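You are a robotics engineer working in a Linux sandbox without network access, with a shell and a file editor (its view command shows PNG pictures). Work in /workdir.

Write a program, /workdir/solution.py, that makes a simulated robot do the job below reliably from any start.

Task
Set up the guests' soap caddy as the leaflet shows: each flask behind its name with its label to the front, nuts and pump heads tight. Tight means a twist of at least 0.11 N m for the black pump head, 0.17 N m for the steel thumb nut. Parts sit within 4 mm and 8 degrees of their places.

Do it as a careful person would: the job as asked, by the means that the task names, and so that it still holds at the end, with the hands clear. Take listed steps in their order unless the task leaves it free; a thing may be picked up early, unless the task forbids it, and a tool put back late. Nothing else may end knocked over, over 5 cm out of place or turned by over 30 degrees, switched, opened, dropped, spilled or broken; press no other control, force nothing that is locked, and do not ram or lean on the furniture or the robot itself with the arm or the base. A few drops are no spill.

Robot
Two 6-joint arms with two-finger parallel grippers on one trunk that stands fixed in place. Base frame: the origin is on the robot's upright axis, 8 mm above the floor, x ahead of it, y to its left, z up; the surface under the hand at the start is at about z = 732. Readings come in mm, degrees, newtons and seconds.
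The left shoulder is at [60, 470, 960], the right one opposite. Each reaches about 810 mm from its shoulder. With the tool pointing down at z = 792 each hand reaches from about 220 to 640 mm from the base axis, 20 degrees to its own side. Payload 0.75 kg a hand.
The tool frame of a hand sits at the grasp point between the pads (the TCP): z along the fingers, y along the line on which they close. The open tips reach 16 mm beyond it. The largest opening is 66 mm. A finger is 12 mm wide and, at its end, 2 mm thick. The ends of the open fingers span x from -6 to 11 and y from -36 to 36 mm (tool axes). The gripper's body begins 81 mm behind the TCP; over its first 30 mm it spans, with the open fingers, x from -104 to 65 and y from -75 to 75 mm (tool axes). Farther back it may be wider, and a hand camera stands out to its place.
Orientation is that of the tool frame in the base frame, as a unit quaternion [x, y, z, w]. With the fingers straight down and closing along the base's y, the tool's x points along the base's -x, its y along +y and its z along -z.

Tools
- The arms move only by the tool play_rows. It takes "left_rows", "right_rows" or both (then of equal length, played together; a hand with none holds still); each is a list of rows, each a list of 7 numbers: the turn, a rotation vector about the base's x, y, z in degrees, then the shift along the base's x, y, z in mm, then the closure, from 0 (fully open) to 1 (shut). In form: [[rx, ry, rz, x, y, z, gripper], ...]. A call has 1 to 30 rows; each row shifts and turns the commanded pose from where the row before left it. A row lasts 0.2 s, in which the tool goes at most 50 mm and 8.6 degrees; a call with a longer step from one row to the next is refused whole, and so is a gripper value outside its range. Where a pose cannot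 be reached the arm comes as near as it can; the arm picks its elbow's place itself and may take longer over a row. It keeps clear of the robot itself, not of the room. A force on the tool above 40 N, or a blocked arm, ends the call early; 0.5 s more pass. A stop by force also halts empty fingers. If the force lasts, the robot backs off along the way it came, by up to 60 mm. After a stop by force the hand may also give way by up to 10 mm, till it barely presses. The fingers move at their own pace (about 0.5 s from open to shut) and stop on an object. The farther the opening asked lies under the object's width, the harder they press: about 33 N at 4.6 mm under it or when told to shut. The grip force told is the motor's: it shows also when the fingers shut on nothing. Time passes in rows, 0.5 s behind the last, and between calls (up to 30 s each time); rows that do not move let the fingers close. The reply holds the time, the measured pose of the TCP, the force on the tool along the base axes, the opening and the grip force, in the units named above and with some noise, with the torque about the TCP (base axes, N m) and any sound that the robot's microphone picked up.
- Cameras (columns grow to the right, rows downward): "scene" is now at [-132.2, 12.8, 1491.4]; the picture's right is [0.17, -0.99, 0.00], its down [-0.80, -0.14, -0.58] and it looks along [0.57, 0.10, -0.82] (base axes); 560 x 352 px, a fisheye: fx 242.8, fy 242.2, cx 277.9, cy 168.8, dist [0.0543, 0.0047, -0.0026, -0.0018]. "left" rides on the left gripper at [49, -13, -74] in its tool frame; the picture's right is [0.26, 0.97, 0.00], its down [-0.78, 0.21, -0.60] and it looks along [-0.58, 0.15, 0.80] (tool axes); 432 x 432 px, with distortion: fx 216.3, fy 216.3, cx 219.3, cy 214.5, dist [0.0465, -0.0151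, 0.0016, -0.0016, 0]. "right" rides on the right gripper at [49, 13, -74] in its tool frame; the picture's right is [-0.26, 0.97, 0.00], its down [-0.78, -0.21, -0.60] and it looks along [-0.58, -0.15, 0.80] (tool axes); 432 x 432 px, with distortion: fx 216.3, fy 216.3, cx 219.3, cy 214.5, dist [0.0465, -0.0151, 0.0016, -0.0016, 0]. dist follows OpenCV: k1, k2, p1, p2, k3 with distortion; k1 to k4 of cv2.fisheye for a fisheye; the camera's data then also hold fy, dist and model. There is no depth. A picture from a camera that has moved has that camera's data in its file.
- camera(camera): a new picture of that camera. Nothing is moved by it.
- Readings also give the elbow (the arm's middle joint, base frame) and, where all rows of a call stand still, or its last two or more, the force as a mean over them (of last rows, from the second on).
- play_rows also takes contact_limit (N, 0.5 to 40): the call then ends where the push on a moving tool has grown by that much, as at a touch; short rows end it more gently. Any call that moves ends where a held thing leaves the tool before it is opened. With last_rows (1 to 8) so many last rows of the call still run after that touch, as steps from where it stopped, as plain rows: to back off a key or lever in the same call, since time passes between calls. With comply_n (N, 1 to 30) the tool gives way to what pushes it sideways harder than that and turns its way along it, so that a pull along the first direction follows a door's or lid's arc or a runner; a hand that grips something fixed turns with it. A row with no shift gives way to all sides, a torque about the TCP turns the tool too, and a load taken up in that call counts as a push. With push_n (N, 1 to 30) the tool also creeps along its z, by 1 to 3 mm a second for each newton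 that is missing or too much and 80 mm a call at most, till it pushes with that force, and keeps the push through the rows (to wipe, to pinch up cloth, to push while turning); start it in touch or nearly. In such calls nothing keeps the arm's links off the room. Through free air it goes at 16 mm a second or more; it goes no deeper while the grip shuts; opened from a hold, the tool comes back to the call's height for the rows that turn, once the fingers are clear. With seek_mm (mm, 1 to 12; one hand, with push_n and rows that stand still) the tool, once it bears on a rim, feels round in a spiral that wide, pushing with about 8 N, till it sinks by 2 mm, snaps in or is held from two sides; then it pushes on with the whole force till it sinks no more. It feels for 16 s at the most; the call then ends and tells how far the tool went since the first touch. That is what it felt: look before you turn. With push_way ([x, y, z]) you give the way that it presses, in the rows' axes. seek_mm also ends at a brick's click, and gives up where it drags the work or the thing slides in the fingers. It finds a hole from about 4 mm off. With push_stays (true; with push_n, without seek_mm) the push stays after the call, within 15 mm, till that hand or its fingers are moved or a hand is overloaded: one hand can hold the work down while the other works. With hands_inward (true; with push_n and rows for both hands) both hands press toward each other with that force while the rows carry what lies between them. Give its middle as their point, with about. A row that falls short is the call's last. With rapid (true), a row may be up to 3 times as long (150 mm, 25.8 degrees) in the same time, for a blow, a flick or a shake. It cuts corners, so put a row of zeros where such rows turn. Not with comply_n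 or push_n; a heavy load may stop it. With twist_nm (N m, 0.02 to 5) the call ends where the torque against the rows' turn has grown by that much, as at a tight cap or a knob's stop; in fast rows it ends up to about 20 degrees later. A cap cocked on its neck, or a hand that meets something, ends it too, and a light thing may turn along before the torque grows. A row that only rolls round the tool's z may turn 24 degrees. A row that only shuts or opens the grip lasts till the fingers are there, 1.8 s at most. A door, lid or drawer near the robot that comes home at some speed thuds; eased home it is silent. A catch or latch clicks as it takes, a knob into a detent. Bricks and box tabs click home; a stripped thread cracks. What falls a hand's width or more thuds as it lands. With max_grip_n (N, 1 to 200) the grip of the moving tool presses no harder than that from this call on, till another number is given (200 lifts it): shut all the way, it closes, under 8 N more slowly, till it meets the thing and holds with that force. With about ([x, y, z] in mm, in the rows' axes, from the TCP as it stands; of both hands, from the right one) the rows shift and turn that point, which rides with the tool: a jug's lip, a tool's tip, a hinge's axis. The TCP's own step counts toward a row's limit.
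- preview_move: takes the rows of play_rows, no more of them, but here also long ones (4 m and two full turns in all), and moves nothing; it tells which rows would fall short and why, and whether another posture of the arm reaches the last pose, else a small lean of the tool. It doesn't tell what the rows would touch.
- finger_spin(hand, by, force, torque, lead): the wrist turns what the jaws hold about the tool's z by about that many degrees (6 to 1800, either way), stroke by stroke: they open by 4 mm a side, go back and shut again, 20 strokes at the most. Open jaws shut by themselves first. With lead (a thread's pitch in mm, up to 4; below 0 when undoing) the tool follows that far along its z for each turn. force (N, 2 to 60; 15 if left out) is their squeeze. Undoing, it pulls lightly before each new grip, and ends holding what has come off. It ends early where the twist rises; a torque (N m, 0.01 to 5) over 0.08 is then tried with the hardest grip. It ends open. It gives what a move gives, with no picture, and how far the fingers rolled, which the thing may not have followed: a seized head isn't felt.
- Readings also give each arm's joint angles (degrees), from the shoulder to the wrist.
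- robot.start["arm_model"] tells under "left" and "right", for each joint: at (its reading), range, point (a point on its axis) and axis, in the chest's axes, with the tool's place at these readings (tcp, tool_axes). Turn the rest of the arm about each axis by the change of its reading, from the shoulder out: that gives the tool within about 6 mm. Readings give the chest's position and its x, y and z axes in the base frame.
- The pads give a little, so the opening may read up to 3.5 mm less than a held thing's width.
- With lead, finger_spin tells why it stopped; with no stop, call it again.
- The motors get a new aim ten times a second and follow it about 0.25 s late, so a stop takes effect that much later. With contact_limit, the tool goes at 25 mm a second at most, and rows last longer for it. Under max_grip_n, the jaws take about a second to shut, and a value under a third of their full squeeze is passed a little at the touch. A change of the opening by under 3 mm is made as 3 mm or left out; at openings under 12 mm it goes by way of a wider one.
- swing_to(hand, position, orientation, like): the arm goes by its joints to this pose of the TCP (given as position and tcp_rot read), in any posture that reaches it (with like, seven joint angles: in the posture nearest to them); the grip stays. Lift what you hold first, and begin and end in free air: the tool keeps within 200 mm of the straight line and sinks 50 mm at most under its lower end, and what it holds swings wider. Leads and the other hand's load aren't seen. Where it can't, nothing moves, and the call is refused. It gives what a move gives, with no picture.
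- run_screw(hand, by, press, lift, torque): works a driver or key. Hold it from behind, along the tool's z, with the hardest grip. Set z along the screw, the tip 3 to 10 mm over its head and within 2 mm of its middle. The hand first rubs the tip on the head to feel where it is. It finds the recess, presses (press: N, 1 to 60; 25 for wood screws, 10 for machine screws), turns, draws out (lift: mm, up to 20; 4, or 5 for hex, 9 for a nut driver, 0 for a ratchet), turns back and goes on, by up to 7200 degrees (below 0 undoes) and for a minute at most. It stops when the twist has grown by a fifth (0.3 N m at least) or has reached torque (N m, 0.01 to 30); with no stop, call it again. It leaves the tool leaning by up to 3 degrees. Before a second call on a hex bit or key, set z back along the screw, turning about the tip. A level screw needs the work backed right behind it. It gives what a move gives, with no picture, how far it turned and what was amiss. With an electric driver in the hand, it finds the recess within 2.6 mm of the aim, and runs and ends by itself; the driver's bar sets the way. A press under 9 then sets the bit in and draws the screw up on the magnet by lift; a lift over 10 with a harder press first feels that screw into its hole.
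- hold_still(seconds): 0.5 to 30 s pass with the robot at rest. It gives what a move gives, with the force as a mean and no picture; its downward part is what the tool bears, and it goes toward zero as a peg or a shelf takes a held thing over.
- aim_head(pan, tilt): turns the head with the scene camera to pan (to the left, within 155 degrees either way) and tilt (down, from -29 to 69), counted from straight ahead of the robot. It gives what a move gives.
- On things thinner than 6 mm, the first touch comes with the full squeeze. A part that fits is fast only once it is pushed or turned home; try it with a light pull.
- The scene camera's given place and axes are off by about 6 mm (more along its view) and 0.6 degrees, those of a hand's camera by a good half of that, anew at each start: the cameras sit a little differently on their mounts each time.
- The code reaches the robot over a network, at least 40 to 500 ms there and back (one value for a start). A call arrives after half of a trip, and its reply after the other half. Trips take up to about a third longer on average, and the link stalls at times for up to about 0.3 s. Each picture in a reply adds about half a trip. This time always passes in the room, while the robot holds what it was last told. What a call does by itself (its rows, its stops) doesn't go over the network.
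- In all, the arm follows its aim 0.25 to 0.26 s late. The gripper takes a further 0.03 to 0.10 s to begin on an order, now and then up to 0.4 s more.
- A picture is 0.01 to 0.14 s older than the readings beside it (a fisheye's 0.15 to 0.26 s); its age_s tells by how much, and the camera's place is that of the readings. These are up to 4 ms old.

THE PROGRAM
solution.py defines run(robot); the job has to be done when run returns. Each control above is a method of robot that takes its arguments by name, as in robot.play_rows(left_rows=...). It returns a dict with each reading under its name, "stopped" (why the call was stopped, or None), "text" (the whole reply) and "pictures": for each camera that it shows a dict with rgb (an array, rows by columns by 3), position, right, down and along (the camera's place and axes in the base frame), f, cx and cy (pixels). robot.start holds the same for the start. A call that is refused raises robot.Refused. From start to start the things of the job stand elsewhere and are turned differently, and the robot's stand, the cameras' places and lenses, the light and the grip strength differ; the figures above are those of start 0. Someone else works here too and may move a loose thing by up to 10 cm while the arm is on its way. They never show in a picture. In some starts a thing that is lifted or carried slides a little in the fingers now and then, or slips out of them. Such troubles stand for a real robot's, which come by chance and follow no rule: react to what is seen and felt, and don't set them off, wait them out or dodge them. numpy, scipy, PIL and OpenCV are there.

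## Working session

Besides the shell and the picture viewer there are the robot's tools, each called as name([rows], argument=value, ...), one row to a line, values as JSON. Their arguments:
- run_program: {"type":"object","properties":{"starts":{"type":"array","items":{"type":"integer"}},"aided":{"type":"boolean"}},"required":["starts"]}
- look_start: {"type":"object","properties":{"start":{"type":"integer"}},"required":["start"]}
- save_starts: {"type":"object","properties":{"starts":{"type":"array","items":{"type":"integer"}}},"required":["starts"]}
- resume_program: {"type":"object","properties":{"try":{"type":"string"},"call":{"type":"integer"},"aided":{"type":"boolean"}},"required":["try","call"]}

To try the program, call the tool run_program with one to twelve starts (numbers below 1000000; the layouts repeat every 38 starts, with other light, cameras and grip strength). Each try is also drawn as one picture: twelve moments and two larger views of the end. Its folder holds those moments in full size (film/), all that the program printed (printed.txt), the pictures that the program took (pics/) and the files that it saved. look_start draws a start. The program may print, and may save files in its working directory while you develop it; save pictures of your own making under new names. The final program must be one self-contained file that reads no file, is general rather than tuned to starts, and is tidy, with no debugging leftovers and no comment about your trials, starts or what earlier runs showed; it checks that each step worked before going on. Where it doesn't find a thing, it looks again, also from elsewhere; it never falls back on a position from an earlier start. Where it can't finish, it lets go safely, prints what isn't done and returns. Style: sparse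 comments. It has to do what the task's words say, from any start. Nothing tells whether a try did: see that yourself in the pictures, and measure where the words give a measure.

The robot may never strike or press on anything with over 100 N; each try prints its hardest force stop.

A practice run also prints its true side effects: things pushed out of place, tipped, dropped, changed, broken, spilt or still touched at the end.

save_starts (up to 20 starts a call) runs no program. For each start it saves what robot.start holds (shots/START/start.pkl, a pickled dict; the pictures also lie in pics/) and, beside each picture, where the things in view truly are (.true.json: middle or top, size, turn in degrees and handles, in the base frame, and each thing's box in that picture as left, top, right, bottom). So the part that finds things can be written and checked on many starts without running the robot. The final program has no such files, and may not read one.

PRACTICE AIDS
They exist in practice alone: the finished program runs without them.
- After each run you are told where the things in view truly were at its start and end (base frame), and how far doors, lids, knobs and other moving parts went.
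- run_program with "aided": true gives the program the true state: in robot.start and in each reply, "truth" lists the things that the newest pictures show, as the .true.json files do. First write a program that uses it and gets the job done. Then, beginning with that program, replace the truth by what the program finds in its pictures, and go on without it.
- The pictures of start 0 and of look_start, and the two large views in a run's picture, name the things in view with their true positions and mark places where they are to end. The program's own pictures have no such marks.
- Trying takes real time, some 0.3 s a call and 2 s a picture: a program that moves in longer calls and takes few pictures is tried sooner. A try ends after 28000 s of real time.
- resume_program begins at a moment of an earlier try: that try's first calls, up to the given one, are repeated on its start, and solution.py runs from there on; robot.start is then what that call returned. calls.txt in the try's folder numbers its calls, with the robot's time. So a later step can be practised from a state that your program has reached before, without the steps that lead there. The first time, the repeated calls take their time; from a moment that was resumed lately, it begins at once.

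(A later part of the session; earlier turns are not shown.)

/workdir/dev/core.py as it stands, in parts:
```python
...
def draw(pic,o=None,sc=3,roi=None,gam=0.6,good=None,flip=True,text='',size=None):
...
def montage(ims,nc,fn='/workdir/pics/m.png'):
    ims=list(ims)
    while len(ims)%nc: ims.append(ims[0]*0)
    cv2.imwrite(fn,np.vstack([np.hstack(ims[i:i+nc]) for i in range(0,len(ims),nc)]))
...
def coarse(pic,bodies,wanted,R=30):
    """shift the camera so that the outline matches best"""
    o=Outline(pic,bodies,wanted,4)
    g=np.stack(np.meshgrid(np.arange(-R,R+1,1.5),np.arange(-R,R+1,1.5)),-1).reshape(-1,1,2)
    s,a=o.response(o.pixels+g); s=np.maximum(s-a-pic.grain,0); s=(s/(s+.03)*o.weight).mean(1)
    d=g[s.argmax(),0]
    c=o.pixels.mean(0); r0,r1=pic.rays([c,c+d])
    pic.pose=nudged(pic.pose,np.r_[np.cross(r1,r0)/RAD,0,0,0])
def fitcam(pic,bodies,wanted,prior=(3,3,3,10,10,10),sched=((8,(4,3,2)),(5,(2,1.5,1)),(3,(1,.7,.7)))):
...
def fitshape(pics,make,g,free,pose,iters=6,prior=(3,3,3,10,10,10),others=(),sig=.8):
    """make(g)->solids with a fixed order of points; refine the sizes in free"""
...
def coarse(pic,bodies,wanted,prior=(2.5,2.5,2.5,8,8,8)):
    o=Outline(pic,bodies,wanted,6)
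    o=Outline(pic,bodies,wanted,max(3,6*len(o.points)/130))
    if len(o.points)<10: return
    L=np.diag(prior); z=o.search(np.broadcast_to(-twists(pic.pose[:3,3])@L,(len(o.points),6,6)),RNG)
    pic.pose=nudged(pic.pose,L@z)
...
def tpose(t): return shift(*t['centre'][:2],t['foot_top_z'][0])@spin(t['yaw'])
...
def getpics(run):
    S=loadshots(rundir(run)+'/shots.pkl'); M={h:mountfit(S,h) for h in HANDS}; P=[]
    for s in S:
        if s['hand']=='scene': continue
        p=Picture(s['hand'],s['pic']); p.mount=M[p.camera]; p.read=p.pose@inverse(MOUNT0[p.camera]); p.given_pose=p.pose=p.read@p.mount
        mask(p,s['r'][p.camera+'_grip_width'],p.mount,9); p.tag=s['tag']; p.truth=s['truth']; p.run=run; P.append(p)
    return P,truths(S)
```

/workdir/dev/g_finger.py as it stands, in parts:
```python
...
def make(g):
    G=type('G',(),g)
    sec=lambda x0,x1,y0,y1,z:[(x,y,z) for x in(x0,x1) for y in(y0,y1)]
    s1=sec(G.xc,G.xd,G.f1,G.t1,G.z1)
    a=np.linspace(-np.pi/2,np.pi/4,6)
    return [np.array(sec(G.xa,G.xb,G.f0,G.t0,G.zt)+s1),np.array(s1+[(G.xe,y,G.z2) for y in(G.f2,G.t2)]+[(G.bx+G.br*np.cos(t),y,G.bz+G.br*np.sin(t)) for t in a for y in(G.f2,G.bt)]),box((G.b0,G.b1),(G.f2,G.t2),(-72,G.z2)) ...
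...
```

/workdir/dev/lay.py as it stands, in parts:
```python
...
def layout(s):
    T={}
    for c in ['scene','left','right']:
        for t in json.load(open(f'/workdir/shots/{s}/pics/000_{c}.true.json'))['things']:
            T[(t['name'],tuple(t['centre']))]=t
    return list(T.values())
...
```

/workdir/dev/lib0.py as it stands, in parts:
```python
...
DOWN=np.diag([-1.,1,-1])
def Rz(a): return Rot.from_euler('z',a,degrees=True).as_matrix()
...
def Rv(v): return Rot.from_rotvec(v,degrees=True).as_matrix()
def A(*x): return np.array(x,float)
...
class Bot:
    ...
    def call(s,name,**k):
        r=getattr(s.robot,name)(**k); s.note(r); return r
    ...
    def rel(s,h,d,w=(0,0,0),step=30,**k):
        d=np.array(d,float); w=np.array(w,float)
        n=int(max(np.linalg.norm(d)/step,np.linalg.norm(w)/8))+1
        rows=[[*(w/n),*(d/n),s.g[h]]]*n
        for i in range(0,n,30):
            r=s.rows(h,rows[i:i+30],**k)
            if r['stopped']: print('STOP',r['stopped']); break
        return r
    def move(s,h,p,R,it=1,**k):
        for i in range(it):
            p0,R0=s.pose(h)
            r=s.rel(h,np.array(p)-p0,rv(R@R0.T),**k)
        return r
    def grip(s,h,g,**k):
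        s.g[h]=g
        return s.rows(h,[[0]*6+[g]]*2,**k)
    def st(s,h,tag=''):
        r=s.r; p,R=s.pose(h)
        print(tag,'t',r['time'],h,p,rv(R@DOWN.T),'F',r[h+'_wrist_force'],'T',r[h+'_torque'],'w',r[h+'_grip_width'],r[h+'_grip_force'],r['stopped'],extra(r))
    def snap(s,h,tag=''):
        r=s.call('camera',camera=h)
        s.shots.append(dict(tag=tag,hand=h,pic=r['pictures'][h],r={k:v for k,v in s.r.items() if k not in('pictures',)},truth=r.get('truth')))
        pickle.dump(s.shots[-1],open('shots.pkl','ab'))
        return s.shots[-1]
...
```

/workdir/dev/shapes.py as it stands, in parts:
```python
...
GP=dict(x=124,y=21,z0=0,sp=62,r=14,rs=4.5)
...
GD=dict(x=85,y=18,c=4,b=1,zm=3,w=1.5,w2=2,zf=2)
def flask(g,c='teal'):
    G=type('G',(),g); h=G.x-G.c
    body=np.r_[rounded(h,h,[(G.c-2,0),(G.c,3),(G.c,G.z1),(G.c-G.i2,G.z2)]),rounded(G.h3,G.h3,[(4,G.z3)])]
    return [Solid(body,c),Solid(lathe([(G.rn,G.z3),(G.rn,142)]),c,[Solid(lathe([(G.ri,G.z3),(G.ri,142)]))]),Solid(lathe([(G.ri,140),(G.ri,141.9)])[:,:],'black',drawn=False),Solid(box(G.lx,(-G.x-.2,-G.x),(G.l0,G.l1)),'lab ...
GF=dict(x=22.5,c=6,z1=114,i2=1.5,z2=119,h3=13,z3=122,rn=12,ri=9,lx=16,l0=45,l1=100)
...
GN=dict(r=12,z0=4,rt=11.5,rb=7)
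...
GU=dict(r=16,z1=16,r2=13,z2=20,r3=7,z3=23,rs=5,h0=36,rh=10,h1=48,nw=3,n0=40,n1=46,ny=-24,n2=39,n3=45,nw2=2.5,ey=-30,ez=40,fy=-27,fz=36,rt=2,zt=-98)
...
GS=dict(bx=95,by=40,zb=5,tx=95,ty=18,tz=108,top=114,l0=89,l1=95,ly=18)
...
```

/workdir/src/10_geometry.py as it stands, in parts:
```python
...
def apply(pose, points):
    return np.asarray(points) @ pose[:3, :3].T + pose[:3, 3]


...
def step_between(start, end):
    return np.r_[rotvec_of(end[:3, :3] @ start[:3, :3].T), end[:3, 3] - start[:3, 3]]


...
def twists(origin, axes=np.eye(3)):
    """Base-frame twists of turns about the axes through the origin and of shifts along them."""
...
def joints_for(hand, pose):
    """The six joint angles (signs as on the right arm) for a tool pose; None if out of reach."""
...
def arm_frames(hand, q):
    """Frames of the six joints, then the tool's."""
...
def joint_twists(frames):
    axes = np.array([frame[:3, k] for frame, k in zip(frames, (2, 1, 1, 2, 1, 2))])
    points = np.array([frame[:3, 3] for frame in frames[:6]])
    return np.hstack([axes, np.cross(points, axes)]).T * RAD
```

View /workdir/pics/lay.png

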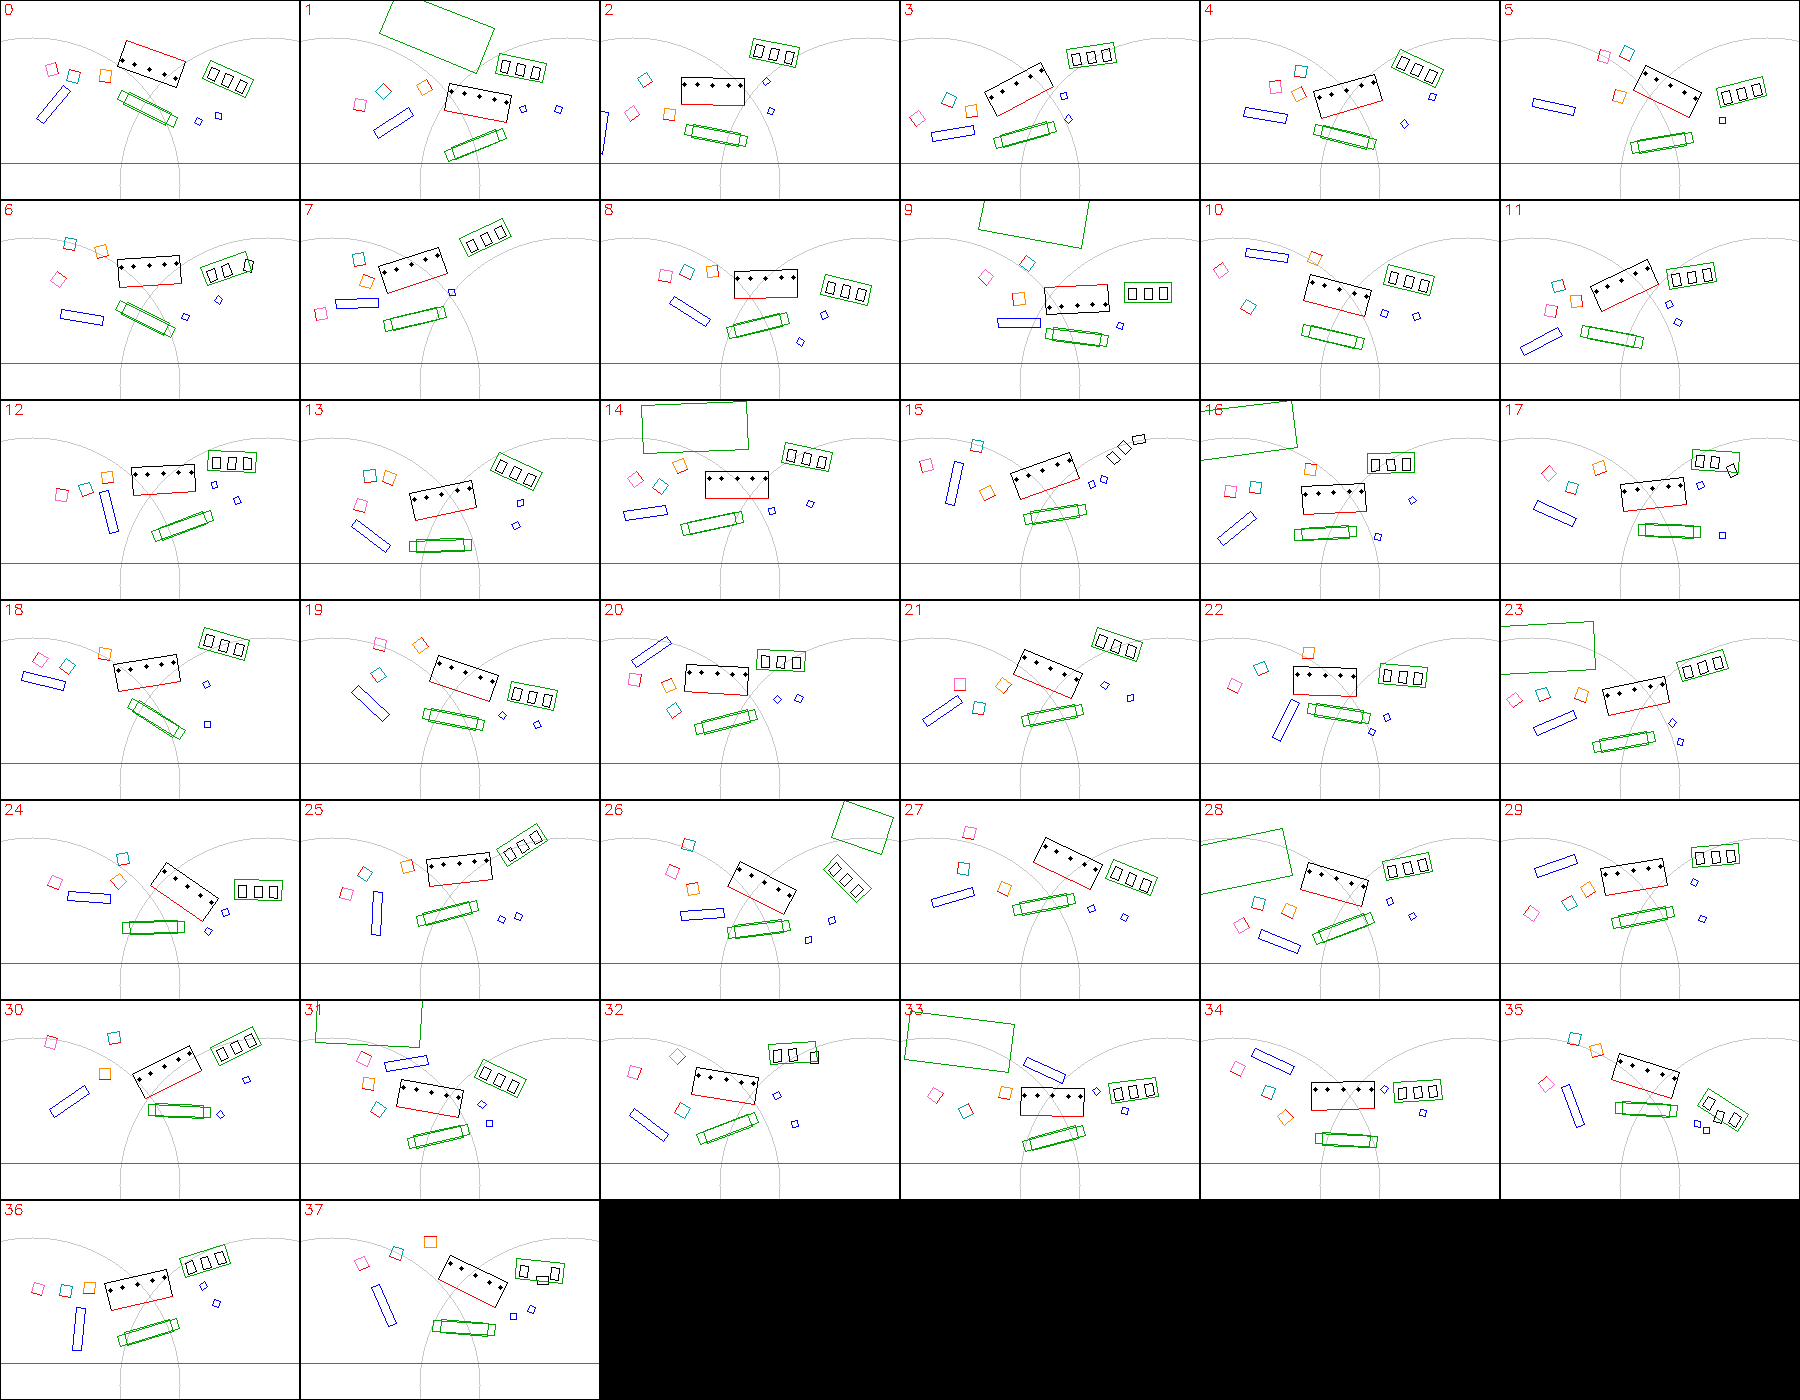

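```bash
cd /workdir && cat >> dev/lib0.py <<'E'
def watchdog(seconds):
    import threading,os,sys,traceback
    main=threading.current_thread().ident
    def bark():
        print('WATCHDOG'); traceback.print_stack(sys._current_frames()[main],file=sys.stdout); sys.stdout.flush(); os._exit(3)
    t=threading.Timer(seconds,bark); t.daemon=True; t.start()
E
cat > solution.py <<'E'
import sys; sys.path.insert(0,'/workdir/dev')
from lib0 import *
def run(robot):
    watchdog(300)
    b=Bot(robot)
    T={t['name']:t for t in robot.start['truth']}
    t=T['black bottle caddy']; c=np.array(t['centre']); z0=t['foot_top_z'][0]; yaw=t['yaw']
    park={'left':A(260,300,1080),'right':A(260,-480,1080)}
    for h in park: b.move(h,park[h],DOWN)
    b.call('aim_head',pan=0,tilt=50)
    h='left'
    def tr():
        s=b.snap('scene'); print([(t['centre'],t['yaw'],t['tilt']) for t in s['truth'] if 'bottle' in t['name']])
    R=Rv(12*np.cross([0,0,-1],A(.63,-.77,0)))@Rz(yaw)@DOWN
    b.grip(h,.5)
    b.move(h,A(c[0],c[1],z0+200),R,2); b.st(h)
    b.move(h,A(c[0],c[1],z0+90),R,2); b.st(h); b.snap(h)
    b.move(h,A(c[0],c[1],z0+48),R,1,contact_limit=10); b.st(h); b.snap(h)
    b.grip(h,1); b.call('hold_still',seconds=1); b.st(h); tr()
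    for i in range(4):
        b.rel(h,[0,0,10]); b.call('hold_still',seconds=.5); b.st(h,'lift'); tr()
    b.rel(h,[0,0,-40]); b.st(h); tr()
    for i in range(4):
        b.rel(h,[-18,0,0],step=6); b.st(h,'drag'); tr()
    b.grip(h,.5); b.rel(h,[0,0,200]); tr()
E
```

```text
(no output)
```

run_program(starts=[34], aided=true)

```text
start 34: the program ran to its end; ended at 43 s after 39 calls; force stops 0; side effects: none; picture: runs/009_start34/film.png
truly, at the start (base frame, mm): black bottle caddy middle [417.0, 27.0, 810.0], turned -89.0 degrees; steel drip dish middle [554.0, 308.0, 744.0], turned 65.0 degrees; teal shampoo flask middle [431.0, 326.0, 808.0], turned -109.0 degrees; pink conditioner flask middle [525.0, 449.0, 808.0], turned -116.0 degrees; orange shower gel flask middle [331.0, 259.0, 808.0], turned 41.0 degrees; silver lock plate middle [239.0, 15.0, 754.0], turned -93.0 degrees; steel thumb nut middle [443.0, -138.0, 745.0], turned -40.0 degrees; steel thumb nut middle [347.0, -292.0, 745.0], turned -5.0 degrees; black pump head middle [426.0, -210.0, 826.0], turned -86.0 degrees; black pump head middle [430.0, -271.0, 826.0], turned -86.0 degrees; black pump head middle [434.0, -333.0, 826.0], turned -86.0 degrees; grey drying stand middle [437.0, -271.0, 794.0], turned -86.0 degrees; grey plate rest middle [239.0, 15.0, 744.0], turned -93.0 degrees
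truly, at the end (base frame, mm): black bottle caddy middle [368.0, 39.0, 810.0], turned -86.0 degrees; steel drip dish middle [554.0, 308.0, 744.0], turned 65.0 degrees; teal shampoo flask middle [431.0, 326.0, 808.0], turned -109.0 degrees; pink conditioner flask middle [525.0, 449.0, 808.0], turned -116.0 degrees; orange shower gel flask middle [331.0, 259.0, 808.0], turned 41.0 degrees; silver lock plate middle [239.0, 15.0, 754.0], turned -93.0 degrees; steel thumb nut middle [443.0, -138.0, 745.0], turned -40.0 degrees; steel thumb nut middle [347.0, -292.0, 745.0], turned -5.0 degrees; black pump head middle [426.0, -210.0, 826.0], turned -86.0 degrees; black pump head middle [430.0, -271.0, 826.0], turned -86.0 degrees; black pump head middle [434.0, -333.0, 826.0], turned -86.0 degrees; grey plate rest middle [239.0, 15.0, 744.0], turned -93.0 degrees; grey drying stand middle [437.0, -271.0, 794.0], turned -86.0 degrees
 t 12.1 left [416.9  25.9 935.7] [ -1.65 -12.6  -89.1 ] F [-6.8, 8.3, -1.3] T [-0.02, 0.07, 0.0] w 32.9 0.2 None []
 t 14.6 left [415.5  26.7 826.1] [ -1.4  -13.61 -88.65] F [0.2, -1.3, 1.7] T [0.12, 0.05, -0.02] w 32.9 0.0 None []
 t 17.2 left [415.2  26.7 784.2] [ -1.53 -12.98 -88.68] F [0.7, -1.7, 1.9] T [0.15, 0.09, 0.04] w 32.9 0.1 None []
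 t 20.6 left [418.1  28.3 782.5] [ -1.65 -12.97 -88.76] F [-1.9, 5.0, 1.7] T [-0.15, 0.16, -0.15] w 4.1 32.9 None []
[([417.0, 28.0, 810.0], -89.0, 0)]
lift t 23.0 left [416.9  29.5 782.6] [ -1.65 -12.2  -88.72] F [4.5, -3.2, -4.1] T [-0.27, 0.09, -0.12] w 4.0 33.6 None []
[([415.0, 29.0, 810.0], -88.0, 0)]
lift t 25.4 left [415.   31.6 782.8] [ -1.65 -11.3  -88.52] F [6.1, -7.5, -5.3] T [-0.28, 0.07, 0.02] w 4.0 33.3 None []
[([413.0, 31.0, 810.0], -88.0, 0)]
lift t 27.8 left [412.8  34.2 784.1] [ -1.4  -10.16 -88.65] F [7.5, -8.0, -8.5] T [-0.3, 0.19, -0.09] w 3.6 32.5 None []
[([411.0, 34.0, 810.0], -87.0, 0)]
lift t 30.2 left [409.9  37.7 784.3] [ -1.27  -8.63 -88.31] F [4.8, -5.1, -14.1] T [-0.33, 0.18, 0.01] w 3.4 33.1 None []
[([408.0, 37.0, 810.0], -87.0, 0)]
 t 31.6 left [413.7  33.5 783.3] [ -1.52 -10.66 -88.06] F [-8.9, 12.3, 15.6] T [0.4, 0.63, 0.03] w 4.0 32.5 None []
[([411.0, 34.0, 810.0], -87.0, 0)]
drag t 33.4 left [412.7  34.3 783.5] [ -1.02 -13.34 -88.01] F [11.9, -3.9, 7.9] T [0.29, 0.41, -0.09] w 4.1 32.7 None []
[([411.0, 34.0, 810.0], -87.0, 0)]
drag t 35.2 left [404.7  36.9 783.4] [ -0.51 -14.08 -87.24] F [20.9, -7.2, 4.2] T [0.17, 0.18, -0.09] w 4.3 33.4 None []
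[([403.0, 36.0, 810.0], -87.0, 0)]
drag t 37.0 left [389.6  39.6 783.2] [ -0.38 -13.93 -87.01] F [19.2, -4.4, 4.1] T [0.04, 0.18, -0.05] w 4.3 32.8 None []
[([388.0, 38.0, 810.0], -86.0, 0)]
drag t 38.8 left [374.2  40.4 782.7] [ -0.13 -13.93 -86.76] F [20.5, -4.1, 5.5] T [-0.03, 0.07, -0.14] w 4.3 33.2 None []
[([371.0, 39.0, 810.0], -86.0, 0)]
[([368.0, 39.0, 810.0], -86.0, 0)]
```

```bash
cd /workdir && python - <<'E'
s=open('solution.py').read()
i=s.index("    for i in range(4):\n        b.rel(h,[0,0,10])")
s=s[:i]+"""    b.rel(h,[0,0,20])
    for i in range(4):
        b.rel(h,[-20,15,0],step=6); b.st(h,'drag'); tr()
    b.grip(h,.5); b.rel(h,[0,0,200]); tr()
"""
open('solution.py','w').write(s)
E
```

```text
(no output)
```

run_program(starts=[34], aided=true)

```text
start 34: the program ran to its end; ended at 34 s after 26 calls; force stops 0; side effects: none; picture: runs/010_start34/film.png
truly, at the start (base frame, mm): black bottle caddy middle [417.0, 27.0, 810.0], turned -89.0 degrees; steel drip dish middle [554.0, 308.0, 744.0], turned 65.0 degrees; teal shampoo flask middle [431.0, 326.0, 808.0], turned -109.0 degrees; pink conditioner flask middle [525.0, 449.0, 808.0], turned -116.0 degrees; orange shower gel flask middle [331.0, 259.0, 808.0], turned 41.0 degrees; silver lock plate middle [239.0, 15.0, 754.0], turned -93.0 degrees; steel thumb nut middle [443.0, -138.0, 745.0], turned -40.0 degrees; steel thumb nut middle [347.0, -292.0, 745.0], turned -5.0 degrees; black pump head middle [426.0, -210.0, 826.0], turned -86.0 degrees; black pump head middle [430.0, -271.0, 826.0], turned -86.0 degrees; black pump head middle [434.0, -333.0, 826.0], turned -86.0 degrees; grey drying stand middle [437.0, -271.0, 794.0], turned -86.0 degrees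; grey plate rest middle [239.0, 15.0, 744.0], turned -93.0 degrees
truly, at the end (base frame, mm): black bottle caddy middle [344.0, 85.0, 810.0], turned -85.0 degrees; steel drip dish middle [554.0, 308.0, 744.0], turned 65.0 degrees; teal shampoo flask middle [431.0, 326.0, 808.0], turned -109.0 degrees; pink conditioner flask middle [525.0, 449.0, 808.0], turned -116.0 degrees; orange shower gel flask middle [331.0, 259.0, 808.0], turned 41.0 degrees; silver lock plate middle [239.0, 15.0, 754.0], turned -93.0 degrees; steel thumb nut middle [443.0, -138.0, 745.0], turned -40.0 degrees; steel thumb nut middle [347.0, -292.0, 745.0], turned -5.0 degrees; black pump head middle [426.0, -210.0, 826.0], turned -86.0 degrees; black pump head middle [430.0, -271.0, 826.0], turned -86.0 degrees; black pump head middle [434.0, -333.0, 826.0], turned -86.0 degrees; grey plate rest middle [239.0, 15.0, 744.0], turned -93.0 degrees; grey drying stand middle [437.0, -271.0, 794.0], turned -86.0 degrees
 t 12.1 left [416.3  26.4 936.1] [ -1.53 -12.48 -89.27] F [-6.6, 8.0, -1.0] T [0.06, 0.13, 0.0] w 32.9 0.2 None []
 t 14.5 left [414.3  25.9 826.7] [ -1.65 -13.22 -88.75] F [0.1, -1.6, 1.9] T [0.16, 0.08, 0.0] w 32.9 0.0 None []
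 t 17.2 left [417.2  27.4 783.2] [ -1.65 -13.21 -88.42] F [0.9, -1.5, 1.8] T [0.11, 0.13, 0.04] w 32.9 0.1 None []
 t 20.5 left [418.6  27.9 782.8] [ -1.4  -13.48 -88.65] F [-1.1, 2.4, 2.1] T [-0.2, 0.24, -0.18] w 4.1 32.9 None []
[([417.0, 27.0, 810.0], -89.0, 0)]
drag t 23.5 left [401.1  48.  784.4] [ -1.4  -11.8  -87.93] F [14.6, -13.5, -5.0] T [-0.1, 0.29, 0.05] w 4.0 33.2 None []
[([400.0, 45.0, 810.0], -87.0, 0)]
drag t 25.5 left [383.4  64.2 785.3] [ -1.27 -12.16 -87.26] F [12.3, -11.2, -5.1] T [-0.14, 0.21, 0.14] w 4.0 32.9 None []
[([382.0, 60.0, 810.0], -85.0, 0)]
drag t 27.5 left [364.6  79.2 786.6] [ -1.14 -12.03 -87.11] F [12.5, -10.7, -6.4] T [-0.08, 0.19, 0.15] w 3.8 32.6 None []
[([363.0, 73.0, 810.0], -85.0, 0)]
drag t 29.6 left [345.2  93.5 787.9] [ -1.14 -12.04 -87.19] F [11.7, -11.7, -7.6] T [-0.15, 0.13, 0.1] w 3.6 32.6 None []
[([344.0, 85.0, 810.0], -85.0, 0)]
[([344.0, 85.0, 810.0], -85.0, 0)]
```

```bash
cd /workdir/dev && cat > t1.py <<'E'
from core import *
from lay import layout
for s in range(38):
    L=layout(s); c=[t for t in L if 'bottle' in t['name']][0]
    P=apply(tpose(c),[(x,25,0) for x in(-112,-62,0,62,112)])
    d=lambda P,h:norm((np.array(P).reshape(-1,3)-SHOULDER[h])[:,:2],axis=1).astype(int)
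    g=lambda k:[t['centre'] for t in L if k in t['name']]
    print(s,'L',d(P,'left'),'R',d(P,'right'),'worst',np.minimum(d(P,'left'),d(P,'right')).max(),'fl',d(g('flask'),'left').max(),'pu',d(g('pump'),'right').max(),'nut',d(g('nut'),'right'),'pl',d(g('lock'),'left'),d(g('lock'),'right'))
for s in(6,15,17,32,35,37):
    for t in layout(s):
        if ('pump' in t['name'] and t['tilt']>5) or 'stand' in t['name']: print(s,t)
E
timeout 100 python t1.py
```

```text
0 L [713 686 657 631 615] R [560 604 660 716 762] worst 657 fl 524 pu 493 nut [374 338] pl [551] [568]
1 L [606 640 685 732 772] R [594 550 498 448 410] worst 594 fl 536 pu 534 nut [350 303] pl [594] [401]
2 L [452 476 512 552 587] R [833 789 736 684 643] worst 587 fl 422 pu 688 nut [485 579] pl [388] [637]
3 L [423 468 525 582 630] R [786 758 727 700 681] worst 630 fl 345 pu 620 nut [475 545] pl [421] [604]
4 L [491 536 592 649 696] R [687 653 615 581 557] worst 592 fl 529 pu 550 nut [351 379] pl [487] [526]
5 L [633 651 678 710 738] R [662 614 555 497 451] worst 633 fl 648 pu 386 nut [315] pl [543] [455]
6 L [589 623 668 715 755] R [751 715 673 634 606] worst 668 fl 599 pu 490 nut [426 391] pl [523] [554]
7 L [493 529 576 625 666] R [858 826 790 757 732] worst 666 fl 513 pu 673 nut [591] pl [421] [665]
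8 L [599 636 684 734 775] R [671 633 590 550 521] worst 633 fl 555 pu 413 nut [318 329] pl [555] [498]
9 L [762 716 660 605 561] R [407 438 480 526 565] worst 561 fl 616 pu 390 nut [303] pl [607] [410]
10 L [519 541 572 608 640] R [745 698 640 582 537] worst 582 fl 603 pu 519 nut [438 341] pl [444] [572]
11 L [451 495 551 608 654] R [778 750 717 689 670] worst 654 fl 409 pu 555 nut [508 436] pl [370] [651]
12 L [602 639 687 738 779] R [687 651 610 572 544] worst 639 fl 523 pu 528 nut [451 359] pl [645] [413]
13 L [472 514 569 624 670] R [699 663 619 580 551] worst 580 fl 484 pu 541 nut [378 314] pl [458] [532]
14 L [523 554 596 641 679] R [763 722 673 626 590] worst 626 fl 512 pu 599 nut [482 396] pl [402] [667]
15 L [538 582 637 693 739] R [736 708 678 651 634] worst 651 fl 582 pu 594 nut [502 493] pl [566] [530]
16 L [466 501 547 596 638] R [742 700 650 602 565] worst 596 fl 557 pu 604 nut [405 404] pl [425] [604]
17 L [526 565 616 669 713] R [683 645 600 559 529] worst 600 fl 539 pu 564 nut [480 266] pl [589] [447]
18 L [571 608 656 707 749] R [750 716 677 642 617] worst 656 fl 598 pu 620 nut [469 342] pl [561] [517]
19 L [645 667 697 732 763] R [705 660 606 553 512] worst 660 fl 659 pu 415 nut [379 269] pl [550] [525]
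20 L [505 527 559 596 629] R [844 801 748 698 658] worst 629 fl 424 pu 639 nut [495 440] pl [450] [620]
21 L [629 642 663 689 713] R [766 719 661 604 558] worst 661 fl 488 pu 631 nut [470 379] pl [554] [537]
22 L [513 538 574 614 649] R [812 769 718 669 631] worst 631 fl 609 pu 541 nut [436 420] pl [512] [589]
23 L [466 506 559 613 657] R [732 695 652 612 583] worst 612 fl 410 pu 552 nut [388 452] pl [405] [598]
24 L [698 712 735 762 787] R [613 564 505 446 399] worst 613 fl 620 pu 386 nut [319 334] pl [536] [509]
25 L [617 654 702 752 793] R [723 689 651 617 593] worst 654 fl 561 pu 602 nut [371 336] pl [541] [558]
26 L [629 645 669 697 724] R [687 639 579 521 474] worst 639 fl 602 pu 480 nut [296 294] pl [552] [488]
27 L [714 728 749 775 799] R [740 694 639 584 542] worst 714 fl 625 pu 489 nut [430 318] pl [550] [588]
28 L [550 567 594 626 655] R [779 732 674 618 573] worst 618 fl 373 pu 543 nut [456 352] pl [498] [545]
29 L [527 562 609 658 699] R [783 748 706 667 639] worst 658 fl 441 pu 573 nut [503 370] pl [518] [565]
30 L [601 649 708 768 817] R [663 645 627 615 610] worst 645 fl 672 pu 580 nut [338 428] pl [657] [459]
31 L [482 506 541 580 615] R [761 715 658 602 557] worst 580 fl 519 pu 553 nut [397 469] pl [465] [550]
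32 L [512 533 564 599 631] R [805 760 705 650 608] worst 608 fl 545 pu 629 nut [508 379] pl [442] [602]
33 L [514 550 598 648 690] R [674 632 581 533 496] worst 581 fl 469 pu 412 nut [470 340] pl [519] [491]
34 L [503 538 584 633 674] R [718 676 627 579 544] worst 584 fl 465 pu 448 nut [506 337] pl [488] [516]
35 L [605 623 649 681 709] R [766 721 665 610 567] worst 649 fl 607 pu 402 nut [372 325] pl [546] [571]
36 L [489 529 581 635 680] R [734 699 658 621 594] worst 621 fl 450 pu 561 nut [472 384] pl [510] [519]
37 L [677 694 720 749 776] R [675 628 571 515 471] worst 675 fl 693 pu 486 nut [348 334] pl [574] [471]
6 {'name': 'black pump head', 'centre': [536.0, -393.0, 754.0], 'size': [32.0, 46.0, 146.0], 'yaw': -100.0, 'tilt': 99, 'foot_top_z': [721.0, 788.0], 'box': [124, 185, 164, 233]}
6 {'name': 'grey drying stand', 'centre': [525.0, -305.0, 791.0], 'size': [190.0, 80.0, 114.0], 'yaw': -71.0, 'tilt': 0, 'foot_top_z': [734.0, 848.0], 'box': [146, 171, 233, 256]}
15 {'name': 'black pump head', 'centre': [643.0, -356.0, 762.0], 'size': [32.0, 46.0, 146.0], 'yaw': -172.0, 'tilt': 99, 'foot_top_z': [730.0, 795.0]}
17 {'name': 'black pump head', 'centre': [517.0, -328.0, 769.0], 'size': [32.0, 46.0, 146.0], 'yaw': 114.0, 'tilt': 99, 'foot_top_z': [736.0, 803.0], 'box': [109, 203, 184, 226]}
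17 {'name': 'grey drying stand', 'centre': [557.0, -262.0, 800.0], 'size': [190.0, 80.0, 114.0], 'yaw': -94.0, 'tilt': 0, 'foot_top_z': [743.0, 857.0], 'box': [145, 195, 230, 259]}
32 {'name': 'black pump head', 'centre': [569.0, -258.0, 746.0], 'size': [32.0, 46.0, 146.0], 'yaw': -88.0, 'tilt': 90, 'foot_top_z': [722.0, 770.0], 'box': [163, 222, 201, 277]}
32 {'name': 'grey drying stand', 'centre': [588.0, -172.0, 790.0], 'size': [190.0, 80.0, 114.0], 'yaw': -86.0, 'tilt': 0, 'foot_top_z': [733.0, 847.0], 'box': [176, 220, 287, 309]}
35 {'name': 'black pump head', 'centre': [331.0, -277.0, 765.0], 'size': [32.0, 46.0, 146.0], 'yaw': 73.0, 'tilt': 99, 'foot_top_z': [732.0, 798.0], 'box': [119, 82, 182, 164]}
35 {'name': 'grey drying stand', 'centre': [360.0, -292.0, 796.0], 'size': [190.0, 80.0, 114.0], 'yaw': -123.0, 'tilt': 0, 'foot_top_z': [739.0, 853.0], 'box': [64, 95, 208, 193]}
37 {'name': 'black pump head', 'centre': [479.0, -371.0, 765.0], 'size': [32.0, 46.0, 146.0], 'yaw': -178.0, 'tilt': 102, 'foot_top_z': [728.0, 803.0], 'box': [157, 182, 200, 233]}
37 {'name': 'grey drying stand', 'centre': [516.0, -359.0, 799.0], 'size': [190.0, 80.0, 114.0], 'yaw': -95.0, 'tilt': 0, 'foot_top_z': [742.0, 856.0], 'box': [153, 199, 223, 255]}
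```

```bash
cd /workdir/dev && cat > g_parts.py <<'E'
from shapes import *
P,T=getpics('005')
print([(t['name'],t['centre'],t['yaw'],t['size'],t['foot_top_z']) for t in T])
g=lambda k:[t for t in T if k in t['name']]
which=sys.argv[1]
def go(make,G,free,idx,pose,others=(),it=6):
    pics=[P[i] for i in idx]
    for p,q in zip(pics,pose):
        B=[(make(G),q),*others]
        coarse(p,B,range(len(B))); fitcam(p,B,range(len(B))); print(step_between(p.given_pose,p.pose)); p.given_pose=p.pose
    out=fitshape(pics,make,G,free,pose,it,prior=(1,1,1,3,3,3))
    return [draw(p,o if len(sys.argv)<3 else None,roi=o.pixels,good=w,size=(480,400),gam=.5) for p,(o,w) in zip(pics,out)]
if which=='a':
    ims=go(plate,GP,list(GP),[30,31,32,33],[tpose(g('lock')[0])]*4)
    ims+=go(dish,GD,['x','y','c','b','w','w2','zf'],[26,27,28,29],[tpose(g('dish')[0])]*4)
    montage(ims,4)
if which=='b':
    ims=go(lambda G:flask(G,'pink'),GF,list(GF),[22,24,25,28],[tpose(g('pink')[0])]*4)
    ims+=go(nut,GN,['r','z0'],[13,14,15],[tpose(max(g('nut'),key=lambda t:t['centre'][1]))]*3)
    montage(ims,4)
if which=='c':
    G={**GU,**GS}
    ims=go(full,G,list(G),[16,17,18,19,20,21,13,15],[tpose(g('stand')[0])]*8)
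    montage(ims,4)
E
timeout 300 python g_parts.py a
```

```text
[('black bottle caddy', [388.0, -113.0, 803.0], -101.0, [252.0, 110.0, 146.0], [730.0, 876.0]), ('steel drip dish', [308.0, 226.0, 737.0], -57.0, [170.0, 36.0, 14.0], [730.0, 744.0]), ('teal shampoo flask', [434.0, 266.0, 801.0], 44.0, [45.0, 45.0, 142.0], [730.0, 872.0]), ('pink conditioner flask', [381.0, 361.0, 801.0], -102.0, [45.0, 45.0, 142.0], [730.0, 872.0]), ('orange shower gel flask', [450.0, 102.0, 801.0], 33.0, [45.0, 45.0, 142.0], [730.0, 872.0]), ('silver lock plate', [221.0, -102.0, 747.0], -68.0, [248.0, 42.0, 6.0], [744.0, 750.0]), ('steel thumb nut', [363.0, -293.0, 738.0], -73.0, [24.0, 24.0, 16.0], [730.0, 746.0]), ('steel thumb nut', [361.0, -434.0, 738.0], 162.0, [24.0, 24.0, 16.0], [730.0, 746.0]), ('black pump head', [533.0, -221.0, 819.0], -102.0, [32.0, 46.0, 146.0], [746.0, 892.0]), ('black pump head', [520.0, -282.0, 819.0], -102.0, [32.0, 46.0, 146.0], [746.0, 892.0]), ('grey plate rest', [221.0, -102.0, 737.0], -68.0, [190.0, 52.0, 14.0], [730.0, 744.0]), ('grey drying stand', [527.0, -284.0, 787.0], -102.0, [190.0, 80.0, 114.0], [730.0, 844.0]), ('soap caddy leaflet', [675.0, 52.0, 863.0], -112.0, [420.0, 193.0, 265.0], [730.0, 996.0]), ('black pump head', [507.0, -343.0, 819.0], -102.0, [32.0, 46.0, 146.0], [746.0, 892.0]), ('notebook', [696.0, -454.0, 737.0], -11.0, [155.0, 210.0, 13.0], [730.0, 743.0]), ('black bottle caddy', [386.0, -108.0, 803.0], -102.0, [252.0, 110.0, 146.0], [730.0, 876.0]), ('mug', [685.0, -704.0, 778.0], -135.0, [116.0, 78.0, 95.0], [730.0, 825.0]), ('teal shampoo flask', [442.0, 267.0, 804.0], 45.0, [45.0, 45.0, 142.0], [729.0, 878.0]), ('teal shampoo flask', [434.0, 265.0, 801.0], 45.0, [45.0, 45.0, 142.0], [730.0, 872.0])]
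[ 0.44  0.83 -0.72  0.91  3.99  1.12]
[ 0.22  0.54 -0.97 -0.71  4.22  2.46]
[ 0.74 -0.81 -0.95 -5.35  1.63  2.28]
[ 0.    2.57 -0.9   7.11  4.24 -1.6 ]
{'x': (124.0, 0.25), 'y': (21.06, 0.07), 'z0': (6.01, 0.25), 'sp': (62.07, 0.14), 'r': (13.32, 0.05), 'rs': (3.69, 0.13)}
[-5.33  7.31 -2.26 44.03 25.9  28.41]
[-1.66  1.57 -1.92 18.22 10.15  3.31]
[-8.28  8.47 -3.46 24.29 21.15 25.46]
[-5.73  2.65 -3.16  3.76 16.59  0.97]
{'x': (84.92, 0.53), 'y': (17.5, 0.12), 'c': (3.35, 0.4), 'b': (1.0, 1.83), 'w': (0.28, 0.05), 'w2': (0.12, 0.1), 'zf': (0.9, 0.48)}
```

View /workdir/pics/m.png

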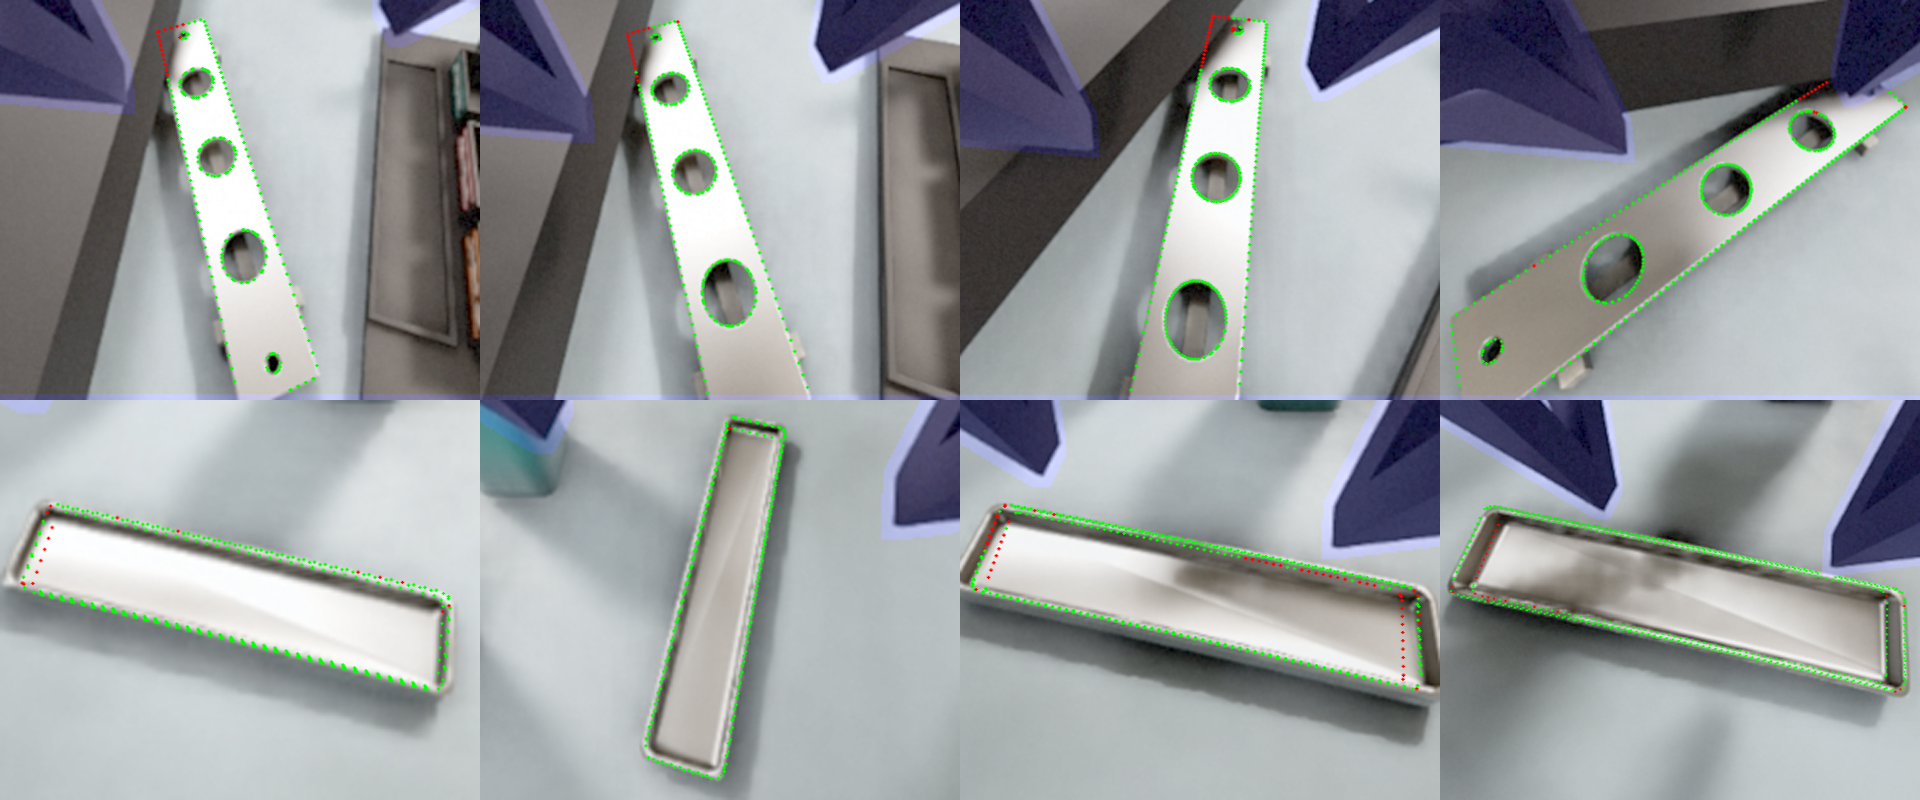

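```bash
cd /workdir/dev && cat > t2.py <<'E'
from shapes import *
P,T=getpics('005')
Q,_=getpics('008_start33'); Q9,_=getpics('008_start9'); Q13,_=getpics('008_start13')
ims=[];ims2=[]
for p in [P[26],P[28],P[15],Q[2],Q9[3],Q13[1]]:
    a=(255*(p.rgb[...,::-1]/255.)**.7).astype(np.uint8)[::-1,::-1][130:]
    c=np.clip(180+350*p.tone[...,1]/(p.tone[...,0]+.05),0,255).astype(np.uint8)[::-1,::-1][130:]
    ims+=[a,np.dstack([c]*3)]
montage(ims,4)
E
timeout 300 python t2.py
```

```text
(no output)
```

View /workdir/pics/m.png

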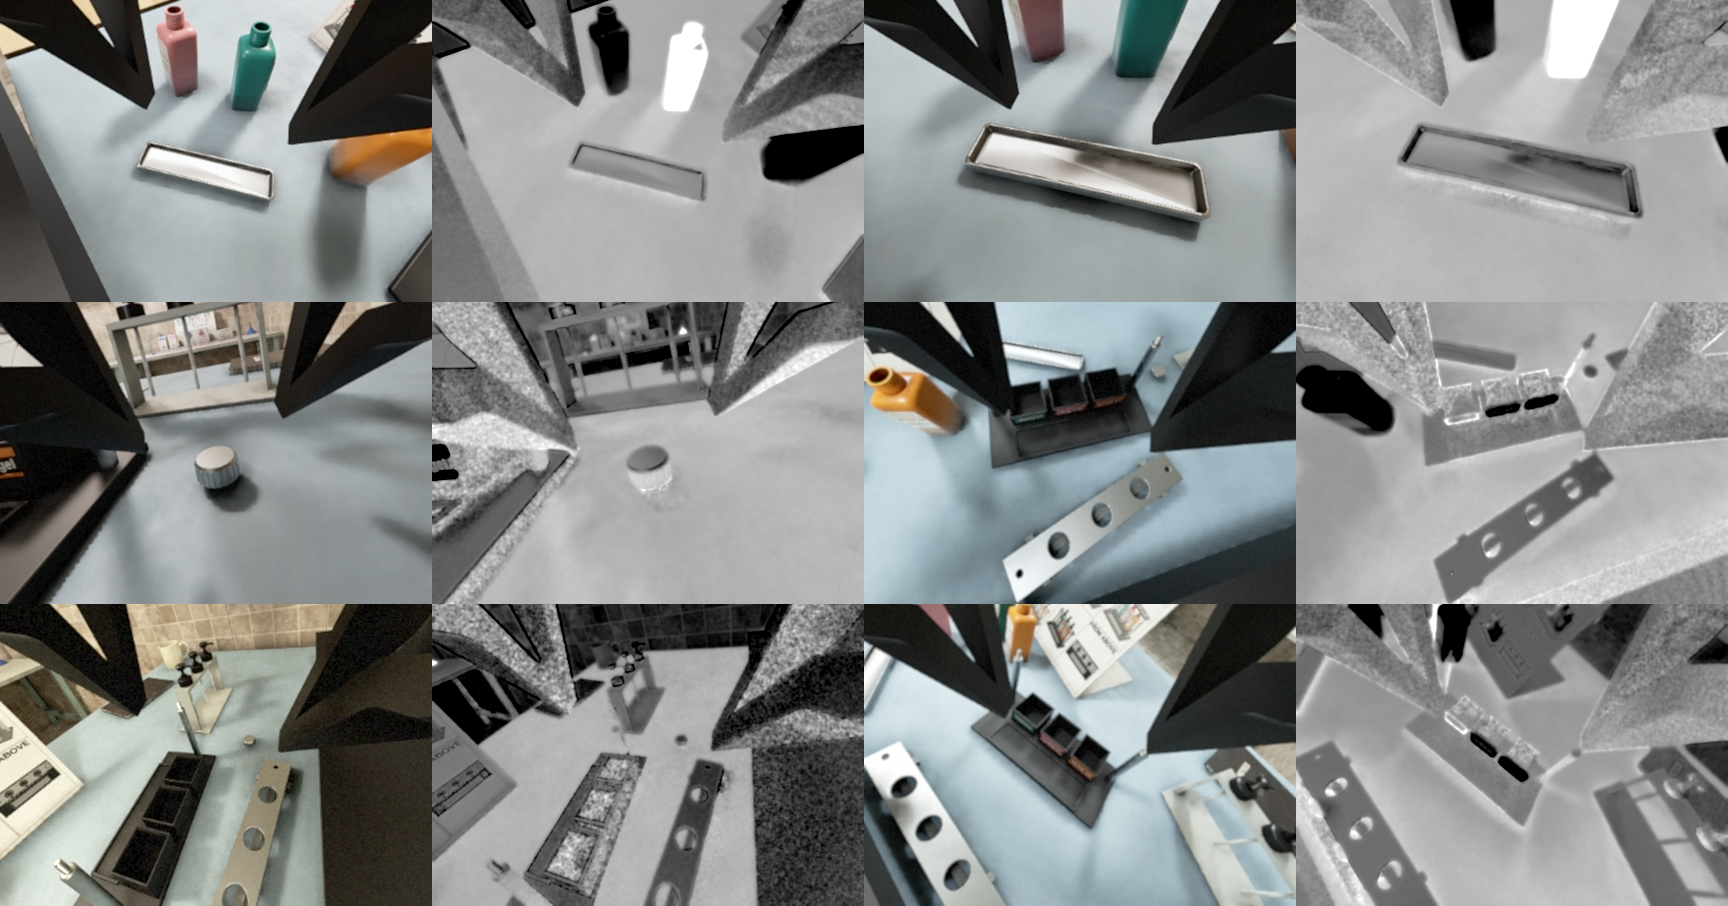

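```bash
cd /workdir/dev && cat > t3.py <<'E'
from core import *
D=pickle.load(open('poses.pkl','rb'))
sets=[]
for run,L in D.items():
    for h in HANDS:
        R=[(read,mount,pose,H) for c,tag,read,mount,pose,H in L if c==h and tag=='v']
        if len(R)>6: sets.append((run,h,R))
def basis(h,read,mount,kinds):
    q=joints_for(h,read); F=arm_frames(h,q); JT=joint_twists(F); B=[];S=[]
    if 'j' in kinds: B.append(JT); S+=[1.5]*6
    if 'b' in kinds: B.append(twists(SHOULDER[h])); S+=[.7]*3+[4]*3
    if 'w' in kinds: B.append(twists(read[:3,3])); S+=[2]*3+[4]*3
    if 't' in kinds: B.append(twists(read[:3,3],read[:3,:3])); S+=[.5]*3+[1]*3
    if 'T' in kinds: B.append(twists(read[:3,3],read[:3,:3])); S+=[2]*3+[4]*3
    if 'g' in kinds:
        f=vec(0,0,-1); wr=np.r_[np.cross(F[5][:3,3]+F[5][:3,2]*80,f),f]; tau=wr@JT/RAD/400
        B.append(JT*tau); S+=[1.5]*6
    if 'l' in kinds:
        for k in range(3): B.append(twists(read[:3,3])*(read[k,3]-[400,0,1000][k])/300); S+=[.5]*3+[3]*3
    return np.hstack(B)*S
for kinds in['w','wt','wT','j','jt','jb','jbt','jbT','jbtg','wtl','jbwt','jbwtg','jbwtgl']:
    res=[]
    for run,h,R in sets:
        J=[];y=[];W=[]
        for read,mount,pose,H in R:
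            cam=read@mount; Ti=np.linalg.inv(twists(cam[:3,3]))
            J.append(Ti@basis(h,read,mount,kinds)); y.append(step_between(cam,pose)); W.append(np.linalg.inv(np.linalg.inv(H+1e-6*np.eye(6))*30+np.diag([.01]*3+[.3]*3)))
        for i in range(len(R)):
            A=np.eye(J[0].shape[1])+sum(J[k].T@W[k]@J[k] for k in range(len(R)) if k!=i); b=sum(J[k].T@W[k]@y[k] for k in range(len(R)) if k!=i)
            x=np.linalg.solve(A,b); e=y[i]-J[i]@x; read,mount=R[i][:2]
            res.append(np.linalg.inv(twists(apply(read,[0,0,120])))@twists((read@mount)[:3,3])@e)
        if kinds in('jbtg',): print(run,h,x)
    print(kinds,np.median(np.abs(res),axis=0)*1.48)
E
timeout 300 python t3.py
```

```text
Traceback (most recent call last):
  File "/workdir/dev/t3.py", line 27, in <module>
    J.append(Ti@basis(h,read,mount,kinds)); y.append(step_between(cam,pose)); W.append(np.linalg.inv(np.linalg.inv(H+1e-6*np.eye(6))*30+np.diag([.01]*3+[.3]*3)))
                ~~~~~^^^^^^^^^^^^^^^^^^^^
  File "/workdir/dev/t3.py", line 9, in basis
    q=joints_for(h,read); F=arm_frames(h,q); JT=joint_twists(F); B=[];S=[]
                            ~~~~~~~~~~^^^^^
  File "/workdir/src/10_geometry.py", line 125, in arm_frames
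    waist = shift(SHOULDER[hand]) @ spin(q[0])
                                         ~^^^
TypeError: 'NoneType' object is not subscriptable
```

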